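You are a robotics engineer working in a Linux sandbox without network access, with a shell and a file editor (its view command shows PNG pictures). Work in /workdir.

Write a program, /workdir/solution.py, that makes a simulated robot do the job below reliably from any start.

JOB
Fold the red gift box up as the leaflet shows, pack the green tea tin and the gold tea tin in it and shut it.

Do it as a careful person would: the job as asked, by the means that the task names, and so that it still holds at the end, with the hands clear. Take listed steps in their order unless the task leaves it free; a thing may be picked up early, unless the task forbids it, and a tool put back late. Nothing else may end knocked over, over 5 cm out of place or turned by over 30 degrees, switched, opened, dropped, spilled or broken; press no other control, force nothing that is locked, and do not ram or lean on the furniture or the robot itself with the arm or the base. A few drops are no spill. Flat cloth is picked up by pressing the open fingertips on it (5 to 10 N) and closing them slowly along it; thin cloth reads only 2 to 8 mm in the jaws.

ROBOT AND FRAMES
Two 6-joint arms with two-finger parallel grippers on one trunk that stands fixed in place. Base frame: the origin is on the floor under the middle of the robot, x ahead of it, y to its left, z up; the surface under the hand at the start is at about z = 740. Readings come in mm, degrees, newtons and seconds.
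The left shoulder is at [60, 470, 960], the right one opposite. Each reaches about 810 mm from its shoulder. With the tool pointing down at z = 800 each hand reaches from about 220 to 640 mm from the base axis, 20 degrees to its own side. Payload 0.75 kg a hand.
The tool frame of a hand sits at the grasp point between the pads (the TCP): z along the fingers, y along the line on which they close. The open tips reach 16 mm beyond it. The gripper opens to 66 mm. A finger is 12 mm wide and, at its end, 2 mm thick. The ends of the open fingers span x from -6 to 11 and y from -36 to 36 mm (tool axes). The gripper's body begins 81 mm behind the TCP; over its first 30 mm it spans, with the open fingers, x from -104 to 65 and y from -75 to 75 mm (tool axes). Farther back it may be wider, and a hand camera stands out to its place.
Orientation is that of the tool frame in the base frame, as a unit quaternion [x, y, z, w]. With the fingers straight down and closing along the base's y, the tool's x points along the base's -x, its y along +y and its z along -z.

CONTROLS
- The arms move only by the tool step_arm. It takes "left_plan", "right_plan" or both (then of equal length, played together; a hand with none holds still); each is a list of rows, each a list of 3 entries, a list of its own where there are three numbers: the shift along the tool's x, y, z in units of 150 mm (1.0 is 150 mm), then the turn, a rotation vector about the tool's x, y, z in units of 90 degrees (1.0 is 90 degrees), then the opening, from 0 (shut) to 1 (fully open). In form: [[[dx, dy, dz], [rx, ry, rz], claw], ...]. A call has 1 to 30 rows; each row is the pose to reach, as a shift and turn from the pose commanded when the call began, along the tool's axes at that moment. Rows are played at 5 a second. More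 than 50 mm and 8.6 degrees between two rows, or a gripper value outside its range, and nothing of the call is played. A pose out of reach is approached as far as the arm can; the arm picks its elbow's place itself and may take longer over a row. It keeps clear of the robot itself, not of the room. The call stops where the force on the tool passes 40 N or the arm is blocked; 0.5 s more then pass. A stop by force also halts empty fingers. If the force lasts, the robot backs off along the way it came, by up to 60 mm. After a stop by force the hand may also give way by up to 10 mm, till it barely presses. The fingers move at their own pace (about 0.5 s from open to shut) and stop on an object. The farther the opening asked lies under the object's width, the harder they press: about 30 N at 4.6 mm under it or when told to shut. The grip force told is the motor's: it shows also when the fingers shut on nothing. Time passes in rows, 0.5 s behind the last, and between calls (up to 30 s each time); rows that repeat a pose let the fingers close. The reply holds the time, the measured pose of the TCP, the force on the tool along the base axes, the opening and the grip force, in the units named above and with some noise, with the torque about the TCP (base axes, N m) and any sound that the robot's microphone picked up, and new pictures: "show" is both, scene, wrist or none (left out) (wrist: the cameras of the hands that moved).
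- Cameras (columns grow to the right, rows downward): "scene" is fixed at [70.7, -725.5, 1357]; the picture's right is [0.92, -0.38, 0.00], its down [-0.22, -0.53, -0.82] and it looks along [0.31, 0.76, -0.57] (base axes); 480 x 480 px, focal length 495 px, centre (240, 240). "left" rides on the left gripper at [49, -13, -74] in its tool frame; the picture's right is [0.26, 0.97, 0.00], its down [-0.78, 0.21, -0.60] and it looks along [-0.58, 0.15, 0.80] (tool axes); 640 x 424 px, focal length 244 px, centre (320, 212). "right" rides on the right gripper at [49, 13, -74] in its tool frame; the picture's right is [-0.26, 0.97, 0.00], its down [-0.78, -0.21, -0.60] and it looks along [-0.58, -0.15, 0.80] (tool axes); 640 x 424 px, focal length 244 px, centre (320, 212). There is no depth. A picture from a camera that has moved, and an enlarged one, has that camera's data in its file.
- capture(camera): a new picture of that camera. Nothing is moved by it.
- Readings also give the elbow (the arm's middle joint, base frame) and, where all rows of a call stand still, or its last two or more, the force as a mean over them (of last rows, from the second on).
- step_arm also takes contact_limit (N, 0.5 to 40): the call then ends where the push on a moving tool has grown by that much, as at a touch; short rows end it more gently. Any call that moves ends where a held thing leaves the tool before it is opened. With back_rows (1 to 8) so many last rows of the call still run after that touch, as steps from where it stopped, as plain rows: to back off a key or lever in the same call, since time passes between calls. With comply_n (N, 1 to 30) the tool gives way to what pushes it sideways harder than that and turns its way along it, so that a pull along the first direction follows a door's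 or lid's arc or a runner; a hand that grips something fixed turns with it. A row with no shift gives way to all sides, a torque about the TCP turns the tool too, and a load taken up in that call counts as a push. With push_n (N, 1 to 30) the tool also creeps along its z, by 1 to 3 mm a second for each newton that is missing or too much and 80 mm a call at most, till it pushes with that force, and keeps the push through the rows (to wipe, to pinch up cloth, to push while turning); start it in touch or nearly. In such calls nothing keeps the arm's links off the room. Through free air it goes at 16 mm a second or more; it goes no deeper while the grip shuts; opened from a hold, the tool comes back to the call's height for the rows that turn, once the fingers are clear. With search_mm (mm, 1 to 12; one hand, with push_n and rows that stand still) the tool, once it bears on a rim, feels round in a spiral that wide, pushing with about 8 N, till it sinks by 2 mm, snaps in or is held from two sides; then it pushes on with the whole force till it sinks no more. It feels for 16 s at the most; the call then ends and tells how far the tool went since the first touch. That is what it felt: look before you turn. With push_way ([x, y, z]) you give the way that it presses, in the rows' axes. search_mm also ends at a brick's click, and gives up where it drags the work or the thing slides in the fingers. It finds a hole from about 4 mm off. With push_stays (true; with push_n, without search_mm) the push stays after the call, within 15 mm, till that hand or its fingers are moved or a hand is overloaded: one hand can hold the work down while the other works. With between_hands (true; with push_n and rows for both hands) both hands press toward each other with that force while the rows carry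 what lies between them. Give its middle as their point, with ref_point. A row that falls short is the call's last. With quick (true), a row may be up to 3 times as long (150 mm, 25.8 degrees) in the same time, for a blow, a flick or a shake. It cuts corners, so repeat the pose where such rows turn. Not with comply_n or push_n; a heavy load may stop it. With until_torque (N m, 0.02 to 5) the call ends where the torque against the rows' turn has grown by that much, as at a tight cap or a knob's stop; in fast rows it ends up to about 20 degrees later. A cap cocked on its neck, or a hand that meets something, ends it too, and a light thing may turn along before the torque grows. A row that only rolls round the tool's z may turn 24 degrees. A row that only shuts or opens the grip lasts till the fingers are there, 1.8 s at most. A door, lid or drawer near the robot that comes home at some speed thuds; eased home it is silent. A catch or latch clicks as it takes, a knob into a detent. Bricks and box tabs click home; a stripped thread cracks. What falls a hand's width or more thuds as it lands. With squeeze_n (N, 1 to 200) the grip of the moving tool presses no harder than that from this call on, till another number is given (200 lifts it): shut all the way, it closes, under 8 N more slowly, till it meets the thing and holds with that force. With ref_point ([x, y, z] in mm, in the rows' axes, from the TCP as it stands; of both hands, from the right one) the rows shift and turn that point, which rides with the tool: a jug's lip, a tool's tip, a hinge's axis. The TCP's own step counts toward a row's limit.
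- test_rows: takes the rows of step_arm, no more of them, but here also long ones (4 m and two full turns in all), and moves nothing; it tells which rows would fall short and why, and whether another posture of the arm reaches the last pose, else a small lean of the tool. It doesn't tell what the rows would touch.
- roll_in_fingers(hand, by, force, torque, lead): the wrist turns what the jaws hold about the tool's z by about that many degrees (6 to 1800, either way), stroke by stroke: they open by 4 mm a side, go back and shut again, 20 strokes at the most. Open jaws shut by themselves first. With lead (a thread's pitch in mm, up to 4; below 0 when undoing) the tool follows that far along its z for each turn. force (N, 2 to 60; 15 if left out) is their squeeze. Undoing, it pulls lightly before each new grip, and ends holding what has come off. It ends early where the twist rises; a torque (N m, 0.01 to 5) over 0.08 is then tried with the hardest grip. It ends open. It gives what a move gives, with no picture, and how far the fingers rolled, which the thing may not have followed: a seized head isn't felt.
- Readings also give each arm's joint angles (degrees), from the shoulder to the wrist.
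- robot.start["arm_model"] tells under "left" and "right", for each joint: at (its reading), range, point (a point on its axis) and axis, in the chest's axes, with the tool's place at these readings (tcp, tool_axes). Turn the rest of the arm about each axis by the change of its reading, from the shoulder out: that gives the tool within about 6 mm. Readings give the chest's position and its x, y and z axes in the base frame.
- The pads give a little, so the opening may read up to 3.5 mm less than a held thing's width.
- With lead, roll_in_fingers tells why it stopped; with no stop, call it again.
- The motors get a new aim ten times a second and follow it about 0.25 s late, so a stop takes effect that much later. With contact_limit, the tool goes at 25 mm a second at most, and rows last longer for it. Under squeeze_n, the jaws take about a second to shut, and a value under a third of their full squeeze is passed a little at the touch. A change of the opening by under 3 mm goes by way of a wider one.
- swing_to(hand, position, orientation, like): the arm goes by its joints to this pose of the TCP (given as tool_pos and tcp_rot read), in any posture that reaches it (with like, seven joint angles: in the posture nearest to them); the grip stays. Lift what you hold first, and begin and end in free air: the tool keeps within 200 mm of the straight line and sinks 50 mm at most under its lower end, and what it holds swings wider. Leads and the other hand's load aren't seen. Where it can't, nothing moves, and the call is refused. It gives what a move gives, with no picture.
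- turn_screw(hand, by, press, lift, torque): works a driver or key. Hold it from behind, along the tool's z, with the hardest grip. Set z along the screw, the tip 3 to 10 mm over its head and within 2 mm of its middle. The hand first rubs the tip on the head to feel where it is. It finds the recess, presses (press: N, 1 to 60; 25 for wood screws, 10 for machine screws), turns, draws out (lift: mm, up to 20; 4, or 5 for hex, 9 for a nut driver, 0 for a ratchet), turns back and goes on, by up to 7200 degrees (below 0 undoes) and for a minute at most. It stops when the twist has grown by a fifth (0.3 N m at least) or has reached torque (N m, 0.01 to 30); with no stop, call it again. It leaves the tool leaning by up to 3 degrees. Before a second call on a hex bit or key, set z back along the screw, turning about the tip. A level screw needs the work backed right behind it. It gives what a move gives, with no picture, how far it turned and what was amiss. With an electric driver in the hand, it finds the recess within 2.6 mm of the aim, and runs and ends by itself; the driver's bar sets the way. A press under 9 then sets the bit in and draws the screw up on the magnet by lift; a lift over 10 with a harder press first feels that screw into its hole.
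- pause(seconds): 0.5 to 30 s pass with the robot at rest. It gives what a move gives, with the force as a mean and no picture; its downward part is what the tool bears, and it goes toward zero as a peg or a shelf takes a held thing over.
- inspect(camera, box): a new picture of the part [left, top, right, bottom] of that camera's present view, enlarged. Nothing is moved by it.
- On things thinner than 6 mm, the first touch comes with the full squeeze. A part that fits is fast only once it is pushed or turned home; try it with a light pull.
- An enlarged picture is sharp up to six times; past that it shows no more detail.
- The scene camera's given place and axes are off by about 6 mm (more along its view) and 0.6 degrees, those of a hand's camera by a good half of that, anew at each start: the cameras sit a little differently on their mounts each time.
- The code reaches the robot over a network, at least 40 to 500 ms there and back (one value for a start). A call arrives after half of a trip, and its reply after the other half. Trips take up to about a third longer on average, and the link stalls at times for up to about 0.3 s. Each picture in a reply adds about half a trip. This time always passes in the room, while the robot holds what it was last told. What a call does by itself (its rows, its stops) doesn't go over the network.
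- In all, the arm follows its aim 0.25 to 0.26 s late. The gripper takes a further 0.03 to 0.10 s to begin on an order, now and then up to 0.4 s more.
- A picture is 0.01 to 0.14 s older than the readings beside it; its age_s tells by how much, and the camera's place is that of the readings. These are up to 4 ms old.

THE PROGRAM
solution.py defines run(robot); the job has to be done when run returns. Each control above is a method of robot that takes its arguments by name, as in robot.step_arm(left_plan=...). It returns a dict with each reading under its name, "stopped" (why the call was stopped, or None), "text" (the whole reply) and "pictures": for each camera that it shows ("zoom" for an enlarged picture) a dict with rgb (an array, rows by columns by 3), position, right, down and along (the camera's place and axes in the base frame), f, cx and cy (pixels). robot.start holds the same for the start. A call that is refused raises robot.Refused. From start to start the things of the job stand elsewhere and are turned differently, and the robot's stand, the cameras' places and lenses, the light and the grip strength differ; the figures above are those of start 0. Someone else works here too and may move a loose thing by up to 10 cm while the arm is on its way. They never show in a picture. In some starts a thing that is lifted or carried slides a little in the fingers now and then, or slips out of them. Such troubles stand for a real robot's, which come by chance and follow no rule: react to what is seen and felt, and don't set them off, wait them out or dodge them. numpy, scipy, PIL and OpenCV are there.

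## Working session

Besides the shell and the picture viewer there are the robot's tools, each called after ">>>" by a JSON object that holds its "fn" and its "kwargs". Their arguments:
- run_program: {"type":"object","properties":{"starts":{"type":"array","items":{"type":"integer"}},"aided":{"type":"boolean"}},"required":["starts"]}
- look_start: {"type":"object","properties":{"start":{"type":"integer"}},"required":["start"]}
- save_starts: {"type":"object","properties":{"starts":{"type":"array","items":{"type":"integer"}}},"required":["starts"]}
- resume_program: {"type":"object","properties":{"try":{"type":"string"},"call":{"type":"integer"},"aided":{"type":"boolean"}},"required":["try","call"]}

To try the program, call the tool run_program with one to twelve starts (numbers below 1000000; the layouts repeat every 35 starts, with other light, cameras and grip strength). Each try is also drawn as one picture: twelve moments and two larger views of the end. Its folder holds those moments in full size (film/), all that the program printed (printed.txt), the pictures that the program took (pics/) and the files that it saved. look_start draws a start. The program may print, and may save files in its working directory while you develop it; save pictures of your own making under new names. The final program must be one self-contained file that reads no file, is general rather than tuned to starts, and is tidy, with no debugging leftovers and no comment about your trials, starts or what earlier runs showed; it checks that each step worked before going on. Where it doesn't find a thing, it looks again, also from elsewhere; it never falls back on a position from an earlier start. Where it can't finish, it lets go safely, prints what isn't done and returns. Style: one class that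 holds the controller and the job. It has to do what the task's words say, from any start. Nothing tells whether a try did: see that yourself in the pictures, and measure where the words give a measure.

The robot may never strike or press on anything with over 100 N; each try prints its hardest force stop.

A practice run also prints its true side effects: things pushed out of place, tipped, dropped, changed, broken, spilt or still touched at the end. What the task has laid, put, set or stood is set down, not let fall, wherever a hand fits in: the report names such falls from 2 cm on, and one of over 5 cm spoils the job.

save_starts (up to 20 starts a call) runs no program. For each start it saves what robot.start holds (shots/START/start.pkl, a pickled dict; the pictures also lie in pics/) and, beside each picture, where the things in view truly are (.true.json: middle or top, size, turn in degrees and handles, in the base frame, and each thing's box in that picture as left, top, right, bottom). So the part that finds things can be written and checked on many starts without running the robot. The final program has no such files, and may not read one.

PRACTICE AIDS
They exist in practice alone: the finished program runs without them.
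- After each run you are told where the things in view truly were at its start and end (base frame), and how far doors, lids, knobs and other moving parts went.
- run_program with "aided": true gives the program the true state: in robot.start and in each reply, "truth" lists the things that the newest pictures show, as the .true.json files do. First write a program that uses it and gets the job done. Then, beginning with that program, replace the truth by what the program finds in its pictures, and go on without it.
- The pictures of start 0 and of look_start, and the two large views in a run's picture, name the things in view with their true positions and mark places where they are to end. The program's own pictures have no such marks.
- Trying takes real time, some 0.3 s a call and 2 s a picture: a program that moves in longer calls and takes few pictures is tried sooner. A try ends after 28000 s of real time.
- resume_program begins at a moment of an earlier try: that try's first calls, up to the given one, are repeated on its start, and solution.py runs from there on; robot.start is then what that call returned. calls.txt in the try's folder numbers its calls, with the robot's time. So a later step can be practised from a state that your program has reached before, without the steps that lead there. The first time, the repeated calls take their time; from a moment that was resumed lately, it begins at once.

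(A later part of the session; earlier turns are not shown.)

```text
truly, at the end (base frame, mm): red gift box middle [406.0, 1.0, 741.0], turned 180.0 degrees; red gift box wall top middle [406.0, 79.0, 795.0], turned to 81.7 degrees (shut 90.0, open 0.0); red gift box front wall middle [407.0, 83.0, 768.0], turned to 89.5 degrees (shut 90.0, open 0.0); red gift box inner wall middle [406.0, 76.0, 769.0], turned to 97.6 degrees (shut 90.0, open 0.0); red gift box lid flap middle [406.0, 71.0, 766.0], turned to 84.9 degrees (shut 90.0, open 0.0); red gift box lid middle [406.0, -6.0, 791.0], turned to 94.7 degrees (shut 90.0, open 0.0); red gift box left lid wing middle [485.0, -4.0, 771.0], turned to 98.7 degrees (shut 90.0, open 0.0); red gift box right lid wing middle [327.0, -3.0, 771.0], turned to 97.5 degrees (shut 90.0, open 0.0); red gift box left side middle [492.0, 0.0, 768.0], turned to 90.7 degrees (shut 90.0, open 0.0); red gift box right side middle [319.0, 2.0, 768.0], turned to 89.7 degrees (shut 90.0, open 0.0); red gift box back wall middle [405.0, -82.0, 768.0], turned to 87.8 degrees (shut 90.0, open 0.0); red gift box right back ear middle [348.0, -77.0, 768.0], turned to 89.6 degrees (shut 90.0, open 0.0); dotted back panel middle [470.0, -570.0, 812.0], turned 0.0 degrees; gift box leaflet middle [733.0, -106.0, 873.0], turned -98.0 degrees
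truly, parts that move: red gift box right front ear turns from 90 (shut) to 0 (open) degrees: -0 at the start, -53.7 to 161 on the way, 89.6 at the end; red gift box wall top turns from 90 (shut) to 0 (open) degrees: -0 at the start, -0 to 97.4 on the way, 81.7 at the end; red gift box front wall turns from 90 (shut) to 0 (open) degrees: -0 at the start, -0 to 90.5 on the way, 89.5 at the end; red gift box inner wall turns from 90 (shut) to 0 (open) degrees: -0 at the start, -0 to 107.1 on the way, 97.6 at the end; red gift box right side turns from 90 (shut) to 0 (open) degrees: -0 at the start, -0 to 154.7 on the way, 89.7 at the end; red gift box left front ear turns from 90 (shut) to 0 (open) degrees: -0 at the start, -50.8 to 168 on the way, 89.6 at the end; red gift box lid turns from 90 (shut) to 0 (open) degrees: -0 at the start, -0.2 to 94.7 on the way, 94.7 at the end; red gift box right lid wing turns from 90 (shut) to 0 (open) degrees: 0 at the start, 0 to 172 on the way, 97.5 at the end
The box is folded, packed and shut.

start 19: the program ran to its end; ended at 913 s after 349 calls; force stops 0; side effects: none; picture: runs/064_start19/film.png
truly, at the start (base frame, mm): red gift box middle [472.0, 107.0, 741.0], turned 163.0 degrees; green tea tin middle [381.0, 365.0, 750.0], turned 143.0 degrees; red gift box inside top [471.0, 105.0, 743.0], turned 163.0 degrees; gold tea tin middle [414.0, -329.0, 750.0], turned 49.0 degrees; red gift box right lid wing middle [312.0, -69.0, 741.0], turned to 0.0 degrees (shut 90.0, open 0.0); red gift box right back ear middle [333.0, 37.0, 741.0], turned to 0.0 degrees (shut 90.0, open 0.0); red gift box lid middle [411.0, -95.0, 741.0], turned to 0.0 degrees (shut 90.0, open 0.0); red gift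 box lid flap middle [382.0, -190.0, 741.0], turned to 0.0 degrees (shut 90.0, open 0.0); red gift box back wall middle [440.0, 3.0, 741.0], turned to -0.0 degrees (shut 90.0, open 0.0); red gift box right side middle [364.0, 140.0, 741.0], turned to -0.0 degrees (shut 90.0, open 0.0); red gift box left lid wing middle [508.0, -128.0, 741.0], turned to 0.0 degrees (shut 90.0, open 0.0); red gift box right front ear middle [395.0, 242.0, 741.0], turned to -0.0 degrees (shut 90.0, open 0.0); red gift box left back ear middle [549.0, -29.0, 741.0], turned to 0.0 degrees (shut 90.0, open 0.0); red gift box front wall middle [503.0, 210.0, 741.0], turned to -0.0 degrees (shut 90.0, open 0.0); red gift box wall top middle [512.0, 239.0, 741.0], turned to -0.0 degrees (shut 90.0, open 0.0); red gift box left side middle [580.0, 74.0, 741.0], turned to -0.0 degrees (shut 90.0, open 0.0)
truly, at the end (base frame, mm): red gift box middle [417.0, 0.0, 741.0], turned 179.0 degrees; red gift box wall top middle [419.0, 79.0, 795.0], turned to 81.8 degrees (shut 90.0, open 0.0); red gift box front wall middle [419.0, 82.0, 768.0], turned to 89.5 degrees (shut 90.0, open 0.0); red gift box inner wall middle [419.0, 75.0, 769.0], turned to 97.4 degrees (shut 90.0, open 0.0); red gift box lid flap middle [419.0, 70.0, 766.0], turned to 85.2 degrees (shut 90.0, open 0.0); red gift box right front ear middle [362.0, 80.0, 768.0], turned to 89.6 degrees (shut 90.0, open 0.0); red gift box lid middle [417.0, -7.0, 791.0], turned to 94.6 degrees (shut 90.0, open 0.0); red gift box right lid wing middle [338.0, -3.0, 771.0], turned to 98.3 degrees (shut 90.0, open 0.0); red gift box right side middle [331.0, 2.0, 768.0], turned to 89.7 degrees (shut 90.0, open 0.0); red gift box left lid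 wing middle [496.0, -6.0, 771.0], turned to 99.1 degrees (shut 90.0, open 0.0); red gift box left side middle [504.0, -2.0, 768.0], turned to 89.7 degrees (shut 90.0, open 0.0); dotted back panel middle [470.0, -520.0, 812.0], turned 0.0 degrees; red gift box back wall middle [415.0, -83.0, 768.0], turned to 87.8 degrees (shut 90.0, open 0.0); red gift box right back ear middle [358.0, -77.0, 768.0], turned to 89.7 degrees (shut 90.0, open 0.0); gift box leaflet middle [765.0, 46.0, 873.0], turned -91.0 degrees
truly, parts that move: red gift box right lid wing turns from 90 (shut) to 0 (open) degrees: 0 at the start, 0 to 172 on the way, 98.3 at the end; red gift box right back ear turns from 90 (shut) to 0 (open) degrees: 0 at the start, -57.3 to 160.8 on the way, 89.7 at the end; red gift box lid turns from 90 (shut) to 0 (open) degrees: 0 at the start, -0.2 to 94.7 on the way, 94.6 at the end; red gift box lid flap turns from 90 (shut) to 0 (open) degrees: 0 at the start, 0 to 118 on the way, 85.2 at the end; red gift box back wall turns from 90 (shut) to 0 (open) degrees: -0 at the start, -0.1 to 90.5 on the way, 87.8 at the end; red gift box right side turns from 90 (shut) to 0 (open) degrees: -0 at the start, -0 to 154.4 on the way, 89.7 at the end; red gift box left lid wing turns from 90 (shut) to 0 (open) degrees: 0 at the start, 0 to 172 on the way, 99.1 at the end; red gift box right front ear turns from 90 (shut) to 0 (open) degrees: -0 at the start, -53.1 to 160.4 on the way, 89.6 at the end
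Could not pack the green tin at this try: a finger has landed on the green tin.
The box is folded, packed and shut.

start 23: the program ran to its end; ended at 854 s after 318 calls; force stops 0; side effects: none; picture: runs/064_start23/film.png
truly, at the start (base frame, mm): red gift box middle [396.0, 77.0, 741.0], turned -168.0 degrees; green tea tin middle [413.0, 347.0, 750.0], turned -76.0 degrees; red gift box inside top [396.0, 76.0, 743.0], turned -168.0 degrees; gold tea tin middle [490.0, -331.0, 750.0], turned 53.0 degrees; red gift box front wall middle [373.0, 183.0, 741.0], turned to -0.0 degrees (shut 90.0, open 0.0); red gift box wall top middle [366.0, 212.0, 741.0], turned to -0.0 degrees (shut 90.0, open 0.0); red gift box inner wall middle [360.0, 241.0, 741.0], turned to -0.0 degrees (shut 90.0, open 0.0); red gift box left front ear middle [483.0, 207.0, 741.0], turned to -0.0 degrees (shut 90.0, open 0.0); red gift box left side middle [506.0, 102.0, 741.0], turned to -0.0 degrees (shut 90.0, open 0.0); red gift box right front ear middle [262.0, 158.0, 741.0], turned to -0.0 degrees (shut 90.0, open 0.0); red gift box right lid wing middle [341.0, -154.0, 741.0], turned to 0.0 degrees (shut 90.0, open 0.0); red gift box right back ear middle [308.0, -52.0, 741.0], turned to 0.0 degrees (shut 90.0, open 0.0); red gift box lid middle [441.0, -129.0, 741.0], turned to 0.0 degrees (shut 90.0, open 0.0); red gift box right side middle [285.0, 53.0, 741.0], turned to -0.0 degrees (shut 90.0, open 0.0); red gift box back wall middle [419.0, -28.0, 741.0], turned to -0.0 degrees (shut 90.0, open 0.0); red gift box lid flap middle [462.0, -225.0, 741.0], turned to 0.0 degrees (shut 90.0, open 0.0)
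truly, at the end (base frame, mm): red gift box middle [402.0, 1.0, 741.0], turned -180.0 degrees; red gift box inside top [402.0, 0.0, 743.0], turned -180.0 degrees; red gift box wall top middle [401.0, 80.0, 795.0], turned to 81.3 degrees (shut 90.0, open 0.0); red gift box front wall middle [401.0, 83.0, 768.0], turned to 89.5 degrees (shut 90.0, open 0.0); red gift box inner wall middle [401.0, 76.0, 769.0], turned to 97.8 degrees (shut 90.0, open 0.0); red gift box lid flap middle [401.0, 71.0, 766.0], turned to 85.1 degrees (shut 90.0, open 0.0); red gift box lid middle [402.0, -6.0, 791.0], turned to 94.7 degrees (shut 90.0, open 0.0); red gift box right lid wing middle [323.0, -4.0, 771.0], turned to 98.2 degrees (shut 90.0, open 0.0); red gift box right side middle [315.0, 0.0, 768.0], turned to 90.2 degrees (shut 90.0, open 0.0); red gift box left side middle [488.0, 2.0, 768.0], turned to 90.6 degrees (shut 90.0, open 0.0); red gift box back wall middle [403.0, -81.0, 768.0], turned to 87.8 degrees (shut 90.0, open 0.0); gift box leaflet middle [719.0, 22.0, 873.0], turned -88.0 degrees
truly, parts that move: red gift box front wall turns from 90 (shut) to 0 (open) degrees: -0 at the start, -0 to 90.5 on the way, 89.5 at the end; red gift box wall top turns from 90 (shut) to 0 (open) degrees: -0 at the start, -0 to 97.7 on the way, 81.3 at the end; red gift box inner wall turns from 90 (shut) to 0 (open) degrees: -0 at the start, -0 to 99.9 on the way, 97.8 at the end; red gift box left front ear turns from 90 (shut) to 0 (open) degrees: -0 at the start, -52.2 to 166.3 on the way, 89.6 at the end; red gift box left side turns from 90 (shut) to 0 (open) degrees: -0 at the start, -0 to 154.4 on the way, 90.6 at the end; red gift box right front ear turns from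 90 (shut) to 0 (open) degrees: -0 at the start, -54.4 to 159.4 on the way, 89.6 at the end; red gift box right lid wing turns from 90 (shut) to 0 (open) degrees: 0 at the start, 0 to 172 on the way, 98.2 at the end; red gift box right back ear turns from 90 (shut) to 0 (open) degrees: 0 at the start, -57.9 to 160.5 on the way, 89.5 at the end
The box is folded, packed and shut.

start 26: the program ran to its end; ended at 858 s after 327 calls; force stops 3, the hardest at 40 N; side effects: none; picture: runs/064_start26/film.png
truly, at the start (base frame, mm): red gift box middle [425.0, 115.0, 741.0], turned -165.0 degrees; green tea tin middle [341.0, 361.0, 750.0], turned -159.0 degrees; red gift box inside top [425.0, 113.0, 743.0], turned -165.0 degrees; gold tea tin middle [578.0, -324.0, 750.0], turned 162.0 degrees; red gift box front wall middle [396.0, 219.0, 741.0], turned to -0.0 degrees (shut 90.0, open 0.0); red gift box wall top middle [389.0, 248.0, 741.0], turned to -0.0 degrees (shut 90.0, open 0.0); red gift box inner wall middle [381.0, 276.0, 741.0], turned to -0.0 degrees (shut 90.0, open 0.0); red gift box right front ear middle [288.0, 189.0, 741.0], turned to -0.0 degrees (shut 90.0, open 0.0); red gift box right side middle [316.0, 85.0, 741.0], turned to -0.0 degrees (shut 90.0, open 0.0); red gift box right back ear middle [344.0, -19.0, 741.0], turned to 0.0 degrees (shut 90.0, open 0.0); red gift box left front ear middle [506.0, 248.0, 741.0], turned to -0.0 degrees (shut 90.0, open 0.0); red gift box right lid wing middle [383.0, -119.0, 741.0], turned to 0.0 degrees (shut 90.0, open 0.0); red gift box left side middle [534.0, 144.0, 741.0], turned to -0.0 degrees (shut 90.0, open 0.0); red gift box back wall middle [453.0,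 10.0, 741.0], turned to -0.0 degrees (shut 90.0, open 0.0); red gift box lid middle [481.0, -89.0, 741.0], turned to 0.0 degrees (shut 90.0, open 0.0); red gift box left back ear middle [562.0, 41.0, 741.0], turned to 0.0 degrees (shut 90.0, open 0.0)
truly, at the end (base frame, mm): red gift box middle [381.0, 147.0, 741.0], turned -150.0 degrees; green tea tin middle [413.0, 158.0, 753.0], turned -147.0 degrees; red gift box inside top [381.0, 145.0, 743.0], turned -150.0 degrees; gold tea tin middle [353.0, 129.0, 753.0], turned -150.0 degrees; red gift box wall top middle [341.0, 214.0, 794.0], turned to 94.9 degrees (shut 90.0, open 0.0); red gift box front wall middle [339.0, 217.0, 768.0], turned to 89.5 degrees (shut 90.0, open 0.0); red gift box inner wall middle [343.0, 211.0, 768.0], turned to 84.3 degrees (shut 90.0, open 0.0); red gift box right lid wing middle [360.0, 24.0, 860.0], turned to 97.7 degrees (shut 90.0, open 0.0); red gift box left side middle [455.0, 190.0, 768.0], turned to 91.0 degrees (shut 90.0, open 0.0); red gift box lid middle [439.0, 47.0, 857.0], turned to 44.2 degrees (shut 90.0, open 0.0); red gift box lid flap middle [428.0, 65.0, 944.0], turned to 59.7 degrees (shut 90.0, open 0.0); red gift box left lid wing middle [497.0, 104.0, 860.0], turned to 98.5 degrees (shut 90.0, open 0.0); red gift box right back ear middle [371.0, 50.0, 768.0], turned to 88.7 degrees (shut 90.0, open 0.0); red gift box right side middle [306.0, 103.0, 768.0], turned to 89.8 degrees (shut 90.0, open 0.0); red gift box left back ear middle [469.0, 108.0, 767.0], turned to 90.1 degrees (shut 90.0, open 0.0); red gift box back wall middle [431.0, 60.0, 761.0], turned to 47.2 degrees (shut 90.0, open 0.0)
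truly, parts that move: red gift box front wall turns from 90 (shut) to 0 (open) degrees: -0 at the start, -0.1 to 90.5 on the way, 89.5 at the end; red gift box wall top turns from 90 (shut) to 0 (open) degrees: -0 at the start, -0 to 97.7 on the way, 94.9 at the end; red gift box inner wall turns from 90 (shut) to 0 (open) degrees: -0 at the start, -0 to 99.9 on the way, 84.3 at the end; red gift box right front ear turns from 90 (shut) to 0 (open) degrees: -0 at the start, -55.2 to 159.2 on the way, 89.6 at the end; red gift box right side turns from 90 (shut) to 0 (open) degrees: -0 at the start, -0 to 154.7 on the way, 89.8 at the end; red gift box right back ear turns from 90 (shut) to 0 (open) degrees: 0 at the start, -58.3 to 161.2 on the way, 88.7 at the end; red gift box left front ear turns from 90 (shut) to 0 (open) degrees: -0 at the start, -52.3 to 161.5 on the way, 89.6 at the end; red gift box right lid wing turns from 90 (shut) to 0 (open) degrees: 0 at the start, 0 to 172 on the way, 97.7 at the end
Could not shut the lid at this try: a move was stopped.
Could not press the lid home at this try: a move was stopped.
Could not press the lid home at this try: a move was stopped.
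Giving up: could not press the lid home. Not done: shut the box.

start 28: the program ran to its end; ended at 898 s after 338 calls; force stops 2, the hardest at 52 N; side effects: gold tea tin was let fall 4 cm into its place; picture: runs/064_start28/film.png
truly, at the start (base frame, mm): red gift box middle [441.0, 95.0, 741.0], turned 163.0 degrees; green tea tin middle [577.0, 379.0, 750.0], turned 116.0 degrees; red gift box inside top [440.0, 93.0, 743.0], turned 163.0 degrees; gold tea tin middle [551.0, -297.0, 750.0], turned 106.0 degrees; red gift box lid middle [380.0, -107.0, 741.0], turned to -0.0 degrees (shut 90.0, open 0.0); red gift box right lid wing middle [281.0, -81.0, 741.0], turned to 0.0 degrees (shut 90.0, open 0.0); red gift box back wall middle [410.0, -9.0, 741.0], turned to -0.0 degrees (shut 90.0, open 0.0); red gift box right back ear middle [302.0, 25.0, 741.0], turned to 0.0 degrees (shut 90.0, open 0.0); red gift box lid flap middle [351.0, -202.0, 741.0], turned to 0.0 degrees (shut 90.0, open 0.0); red gift box left lid wing middle [477.0, -140.0, 741.0], turned to 0.0 degrees (shut 90.0, open 0.0); red gift box right front ear middle [364.0, 230.0, 741.0], turned to -0.0 degrees (shut 90.0, open 0.0); red gift box left back ear middle [518.0, -41.0, 741.0], turned to 0.0 degrees (shut 90.0, open 0.0); red gift box right side middle [333.0, 128.0, 741.0], turned to -0.0 degrees (shut 90.0, open 0.0); red gift box front wall middle [472.0, 198.0, 741.0], turned to -0.0 degrees (shut 90.0, open 0.0); red gift box wall top middle [481.0, 227.0, 741.0], turned to -0.0 degrees (shut 90.0, open 0.0); red gift box inner wall middle [489.0, 255.0, 741.0], turned to -0.0 degrees (shut 90.0, open 0.0)
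truly, at the end (base frame, mm): red gift box middle [409.0, 3.0, 741.0], turned 179.0 degrees; green tea tin middle [441.0, 3.0, 753.0], turned 0.0 degrees; red gift box inside top [409.0, 1.0, 743.0], turned 179.0 degrees; gold tea tin middle [379.0, -12.0, 753.0], turned -177.0 degrees; red gift box lid flap middle [405.0, -176.0, 930.0], turned to 60.4 degrees (shut 90.0, open 0.0); red gift box wall top middle [411.0, 81.0, 795.0], turned to 81.7 degrees (shut 90.0, open 0.0); red gift box lid middle [406.0, -154.0, 843.0], turned to 24.7 degrees (shut 90.0, open 0.0); red gift box front wall middle [411.0, 85.0, 768.0], turned to 89.5 degrees (shut 90.0, open 0.0); red gift box inner wall middle [411.0, 78.0, 769.0], turned to 97.5 degrees (shut 90.0, open 0.0); red gift box left lid wing middle [485.0, -139.0, 855.0], turned to 99.6 degrees (shut 90.0, open 0.0); red gift box right lid wing middle [327.0, -136.0, 855.0], turned to 99.0 degrees (shut 90.0, open 0.0); red gift box right side middle [323.0, 5.0, 768.0], turned to 91.0 degrees (shut 90.0, open 0.0); red gift box left side middle [495.0, 1.0, 768.0], turned to 90.7 degrees (shut 90.0, open 0.0); red gift box back wall middle [407.0, -99.0, 758.0], turned to 38.7 degrees (shut 90.0, open 0.0); dotted back panel middle [520.0, -520.0, 812.0], turned 0.0 degrees; red gift box left back ear middle [464.0, -75.0, 768.0], turned to 92.0 degrees (shut 90.0, open 0.0)
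truly, parts that move: red gift box lid turns from 90 (shut) to 0 (open) degrees: -0 at the start, -0.1 to 53 on the way, 24.7 at the end; red gift box right lid wing turns from 90 (shut) to 0 (open) degrees: 0 at the start, 0 to 172 on the way, 99 at the end; red gift box back wall turns from 90 (shut) to 0 (open) degrees: -0 at the start, -0.5 to 83.5 on the way, 38.7 at the end; red gift box right back ear turns from 90 (shut) to 0 (open) degrees: 0 at the start, -55.2 to 159.8 on the way, 87.5 at the end; red gift box lid flap turns from 90 (shut) to 0 (open) degrees: 0 at the start, 0 to 121 on the way, 60.4 at the end; red gift box left lid wing turns from 90 (shut) to 0 (open) degrees: 0 at the start, 0 to 172 on the way, 99.6 at the end; red gift box right front ear turns from 90 (shut) to 0 (open) degrees: -0 at the start, -51 to 165.1 on the way, 89.6 at the end; red gift box left back ear turns from 90 (shut) to 0 (open) degrees: 0 at the start, -57.3 to 161.5 on the way, 92 at the end
Could not pack the gold tin at this try: a move was stopped.
Could not pack the gold tin at this try: the gold tin cannot be found.
Could not pack the gold tin at this try: a move was stopped.
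Could not pack the gold tin at this try: a move was stopped.
Giving up: could not pack the gold tin. Not done: pack the tins, shut the box.

start 29: the program ran to its end; ended at 829 s after 277 calls; force stops 0; side effects: none; picture: runs/064_start29/film.png
truly, at the start (base frame, mm): red gift box middle [489.0, -18.0, 741.0], turned 9.0 degrees; green tea tin middle [520.0, 373.0, 750.0], turned -108.0 degrees; red gift box inside top [488.0, -16.0, 743.0], turned 9.0 degrees; gold tea tin middle [460.0, -363.0, 750.0], turned -96.0 degrees; red gift box left front ear middle [393.0, -142.0, 741.0], turned to -0.0 degrees (shut 90.0, open 0.0); red gift box left side middle [377.0, -35.0, 741.0], turned to -0.0 degrees (shut 90.0, open 0.0); red gift box left back ear middle [360.0, 71.0, 741.0], turned to 0.0 degrees (shut 90.0, open 0.0); red gift box left lid wing middle [354.0, 178.0, 741.0], turned to 0.0 degrees (shut 90.0, open 0.0); red gift box back wall middle [472.0, 89.0, 741.0], turned to -0.0 degrees (shut 90.0, open 0.0); red gift box front wall middle [505.0, -125.0, 741.0], turned to -0.0 degrees (shut 90.0, open 0.0); red gift box lid middle [456.0, 191.0, 741.0], turned to 0.0 degrees (shut 90.0, open 0.0); red gift box wall top middle [510.0, -154.0, 741.0], turned to -0.0 degrees (shut 90.0, open 0.0); red gift box inner wall middle [514.0, -184.0, 741.0], turned to -0.0 degrees (shut 90.0, open 0.0); red gift box lid flap middle [441.0, 288.0, 741.0], turned to 0.0 degrees (shut 90.0, open 0.0); red gift box right lid wing middle [557.0, 210.0, 741.0], turned to 0.0 degrees (shut 90.0, open 0.0); red gift box right back ear middle [584.0, 106.0, 741.0], turned to 0.0 degrees (shut 90.0, open 0.0)
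truly, at the end (base frame, mm): red gift box middle [400.0, -1.0, 741.0], turned 1.0 degrees; red gift box inside top [400.0, 0.0, 743.0], turned 1.0 degrees; red gift box wall top middle [402.0, -80.0, 795.0], turned to 81.0 degrees (shut 90.0, open 0.0); red gift box front wall middle [402.0, -83.0, 768.0], turned to 89.6 degrees (shut 90.0, open 0.0); red gift box inner wall middle [402.0, -76.0, 769.0], turned to 98.4 degrees (shut 90.0, open 0.0); red gift box lid flap middle [402.0, -72.0, 766.0], turned to 84.8 degrees (shut 90.0, open 0.0); red gift box left front ear middle [345.0, -81.0, 768.0], turned to 89.6 degrees (shut 90.0, open 0.0); red gift box right front ear middle [459.0, -79.0, 768.0], turned to 89.6 degrees (shut 90.0, open 0.0); red gift box lid middle [400.0, 6.0, 791.0], turned to 94.7 degrees (shut 90.0, open 0.0); red gift box left lid wing middle [321.0, 2.0, 771.0], turned to 98.6 degrees (shut 90.0, open 0.0); red gift box left side middle [314.0, -3.0, 768.0], turned to 90.8 degrees (shut 90.0, open 0.0); red gift box right lid wing middle [479.0, 5.0, 771.0], turned to 99.4 degrees (shut 90.0, open 0.0); red gift box right side middle [487.0, 0.0, 768.0], turned to 89.7 degrees (shut 90.0, open 0.0); red gift box back wall middle [399.0, 81.0, 768.0], turned to 87.8 degrees (shut 90.0, open 0.0); dotted back panel middle [520.0, -520.0, 812.0], turned 0.0 degrees; gift box leaflet middle [800.0, 8.0, 873.0], turned -96.0 degrees
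truly, parts that move: red gift box left front ear turns from 90 (shut) to 0 (open) degrees: -0 at the start, -51.2 to 167.5 on the way, 89.6 at the end; red gift box left side turns from 90 (shut) to 0 (open) degrees: -0 at the start, -0 to 154 on the way, 90.8 at the end; red gift box left back ear turns from 90 (shut) to 0 (open) degrees: 0 at the start, -56.2 to 159.2 on the way, 89.5 at the end; red gift box left lid wing turns from 90 (shut) to 0 (open) degrees: 0 at the start, 0 to 172 on the way, 98.6 at the end; red gift box back wall turns from 90 (shut) to 0 (open) degrees: -0 at the start, -0.7 to 90.5 on the way, 87.8 at the end; red gift box front wall turns from 90 (shut) to 0 (open) degrees: -0 at the start, -0.1 to 90.5 on the way, 89.6 at the end; red gift box lid turns from 90 (shut) to 0 (open) degrees: 0 at the start, -0.2 to 94.7 on the way, 94.7 at the end; red gift box wall top turns from 90 (shut) to 0 (open) degrees: -0 at the start, -0 to 98.5 on the way, 81 at the end
The box is folded, packed and shut.

start 30: the program ran to its end; ended at 859 s after 304 calls; force stops 0; side effects: none; picture: runs/064_start30/film.png
truly, at the start (base frame, mm): red gift box middle [463.0, 29.0, 741.0], turned -171.0 degrees; green tea tin middle [425.0, 360.0, 750.0], turned 16.0 degrees; red gift box inside top [463.0, 27.0, 743.0], turned -171.0 degrees; gold tea tin middle [427.0, -331.0, 750.0], turned -119.0 degrees; red gift box right back ear middle [368.0, -95.0, 741.0], turned to 0.0 degrees (shut 90.0, open 0.0); red gift box right lid wing middle [395.0, -199.0, 741.0], turned to 0.0 degrees (shut 90.0, open 0.0); red gift box right front ear middle [335.0, 117.0, 741.0], turned to -0.0 degrees (shut 90.0, open 0.0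); red gift box right side middle [351.0, 11.0, 741.0], turned to -0.0 degrees (shut 90.0, open 0.0); red gift box back wall middle [480.0, -78.0, 741.0], turned to -0.0 degrees (shut 90.0, open 0.0); red gift box lid middle [496.0, -180.0, 741.0], turned to 0.0 degrees (shut 90.0, open 0.0); red gift box wall top middle [442.0, 165.0, 741.0], turned to -0.0 degrees (shut 90.0, open 0.0); red gift box inner wall middle [437.0, 194.0, 741.0], turned to -0.0 degrees (shut 90.0, open 0.0); red gift box front wall middle [446.0, 136.0, 741.0], turned to -0.0 degrees (shut 90.0, open 0.0); red gift box lid flap middle [511.0, -277.0, 741.0], turned to 0.0 degrees (shut 90.0, open 0.0); red gift box left front ear middle [558.0, 152.0, 741.0], turned to -0.0 degrees (shut 90.0, open 0.0); red gift box left lid wing middle [598.0, -168.0, 741.0], turned to 0.0 degrees (shut 90.0, open 0.0)
truly, at the end (base frame, mm): red gift box middle [401.0, -3.0, 741.0], turned 179.0 degrees; red gift box wall top middle [402.0, 76.0, 795.0], turned to 81.3 degrees (shut 90.0, open 0.0); red gift box front wall middle [402.0, 79.0, 768.0], turned to 89.5 degrees (shut 90.0, open 0.0); red gift box inner wall middle [402.0, 72.0, 769.0], turned to 97.8 degrees (shut 90.0, open 0.0); red gift box lid flap middle [402.0, 67.0, 766.0], turned to 85.1 degrees (shut 90.0, open 0.0); red gift box right front ear middle [345.0, 76.0, 768.0], turned to 89.6 degrees (shut 90.0, open 0.0); red gift box lid middle [401.0, -10.0, 791.0], turned to 94.7 degrees (shut 90.0, open 0.0); red gift box left lid wing middle [480.0, -8.0, 771.0], turned to 99.5 degrees (shut 90.0, open 0.0); red gift box right lid wing middle [322.0, -7.0, 771.0], turned to 98.5 degrees (shut 90.0, open 0.0); red gift box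 left side middle [488.0, -4.0, 768.0], turned to 90.2 degrees (shut 90.0, open 0.0); red gift box right side middle [315.0, -2.0, 768.0], turned to 89.7 degrees (shut 90.0, open 0.0); red gift box back wall middle [401.0, -86.0, 768.0], turned to 87.8 degrees (shut 90.0, open 0.0); dotted back panel middle [520.0, -520.0, 812.0], turned 0.0 degrees; red gift box right back ear middle [343.0, -81.0, 768.0], turned to 89.5 degrees (shut 90.0, open 0.0)
truly, parts that move: red gift box right back ear turns from 90 (shut) to 0 (open) degrees: 0 at the start, -60.3 to 160.7 on the way, 89.5 at the end; red gift box right lid wing turns from 90 (shut) to 0 (open) degrees: 0 at the start, 0 to 172 on the way, 98.5 at the end; red gift box right front ear turns from 90 (shut) to 0 (open) degrees: -0 at the start, -55.6 to 160.3 on the way, 89.6 at the end; red gift box right side turns from 90 (shut) to 0 (open) degrees: -0 at the start, -0 to 155.3 on the way, 89.7 at the end; red gift box back wall turns from 90 (shut) to 0 (open) degrees: -0 at the start, -0.6 to 90.5 on the way, 87.8 at the end; red gift box lid turns from 90 (shut) to 0 (open) degrees: 0 at the start, -0.2 to 94.7 on the way, 94.7 at the end; red gift box wall top turns from 90 (shut) to 0 (open) degrees: -0 at the start, -0 to 98.4 on the way, 81.3 at the end; red gift box inner wall turns from 90 (shut) to 0 (open) degrees: -0 at the start, -0 to 99.7 on the way, 97.8 at the end
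The box is folded, packed and shut.
```

```bash
cd /workdir; wc -l src/*.py; ls runs | tail -15; cat t/s.sh
```

```text
  186 src/a_head.py
  176 src/b_arm.py
  395 src/c_see.py
  374 src/d_fold.py
  122 src/e_pack.py
  195 src/f_job.py
    4 src/z_tail.py
 1452 total
063_start5
063_start6
063_start8
064_start12
064_start14
064_start15
064_start17
064_start18
064_start19
064_start23
064_start24
064_start26
064_start28
064_start29
064_start30
# s.sh RUN : short summary of all starts of a run
for d in runs/$1*; do echo "== $d $(grep -o 'table end.*' $d/out.txt) slips $(grep -c PRY $d/out.txt)"; grep -E "MISS|PRINT|>|#[1-9]|Trace|Error|SNAP end" $d/out.txt | grep -v "heard: click, click" | grep -v "None TIN MISS" | cut -c1-190 | head -${2:-12}; grep " T " $d/out.txt | tail -1 | cut -c1-200; done; date +%H:%M
```

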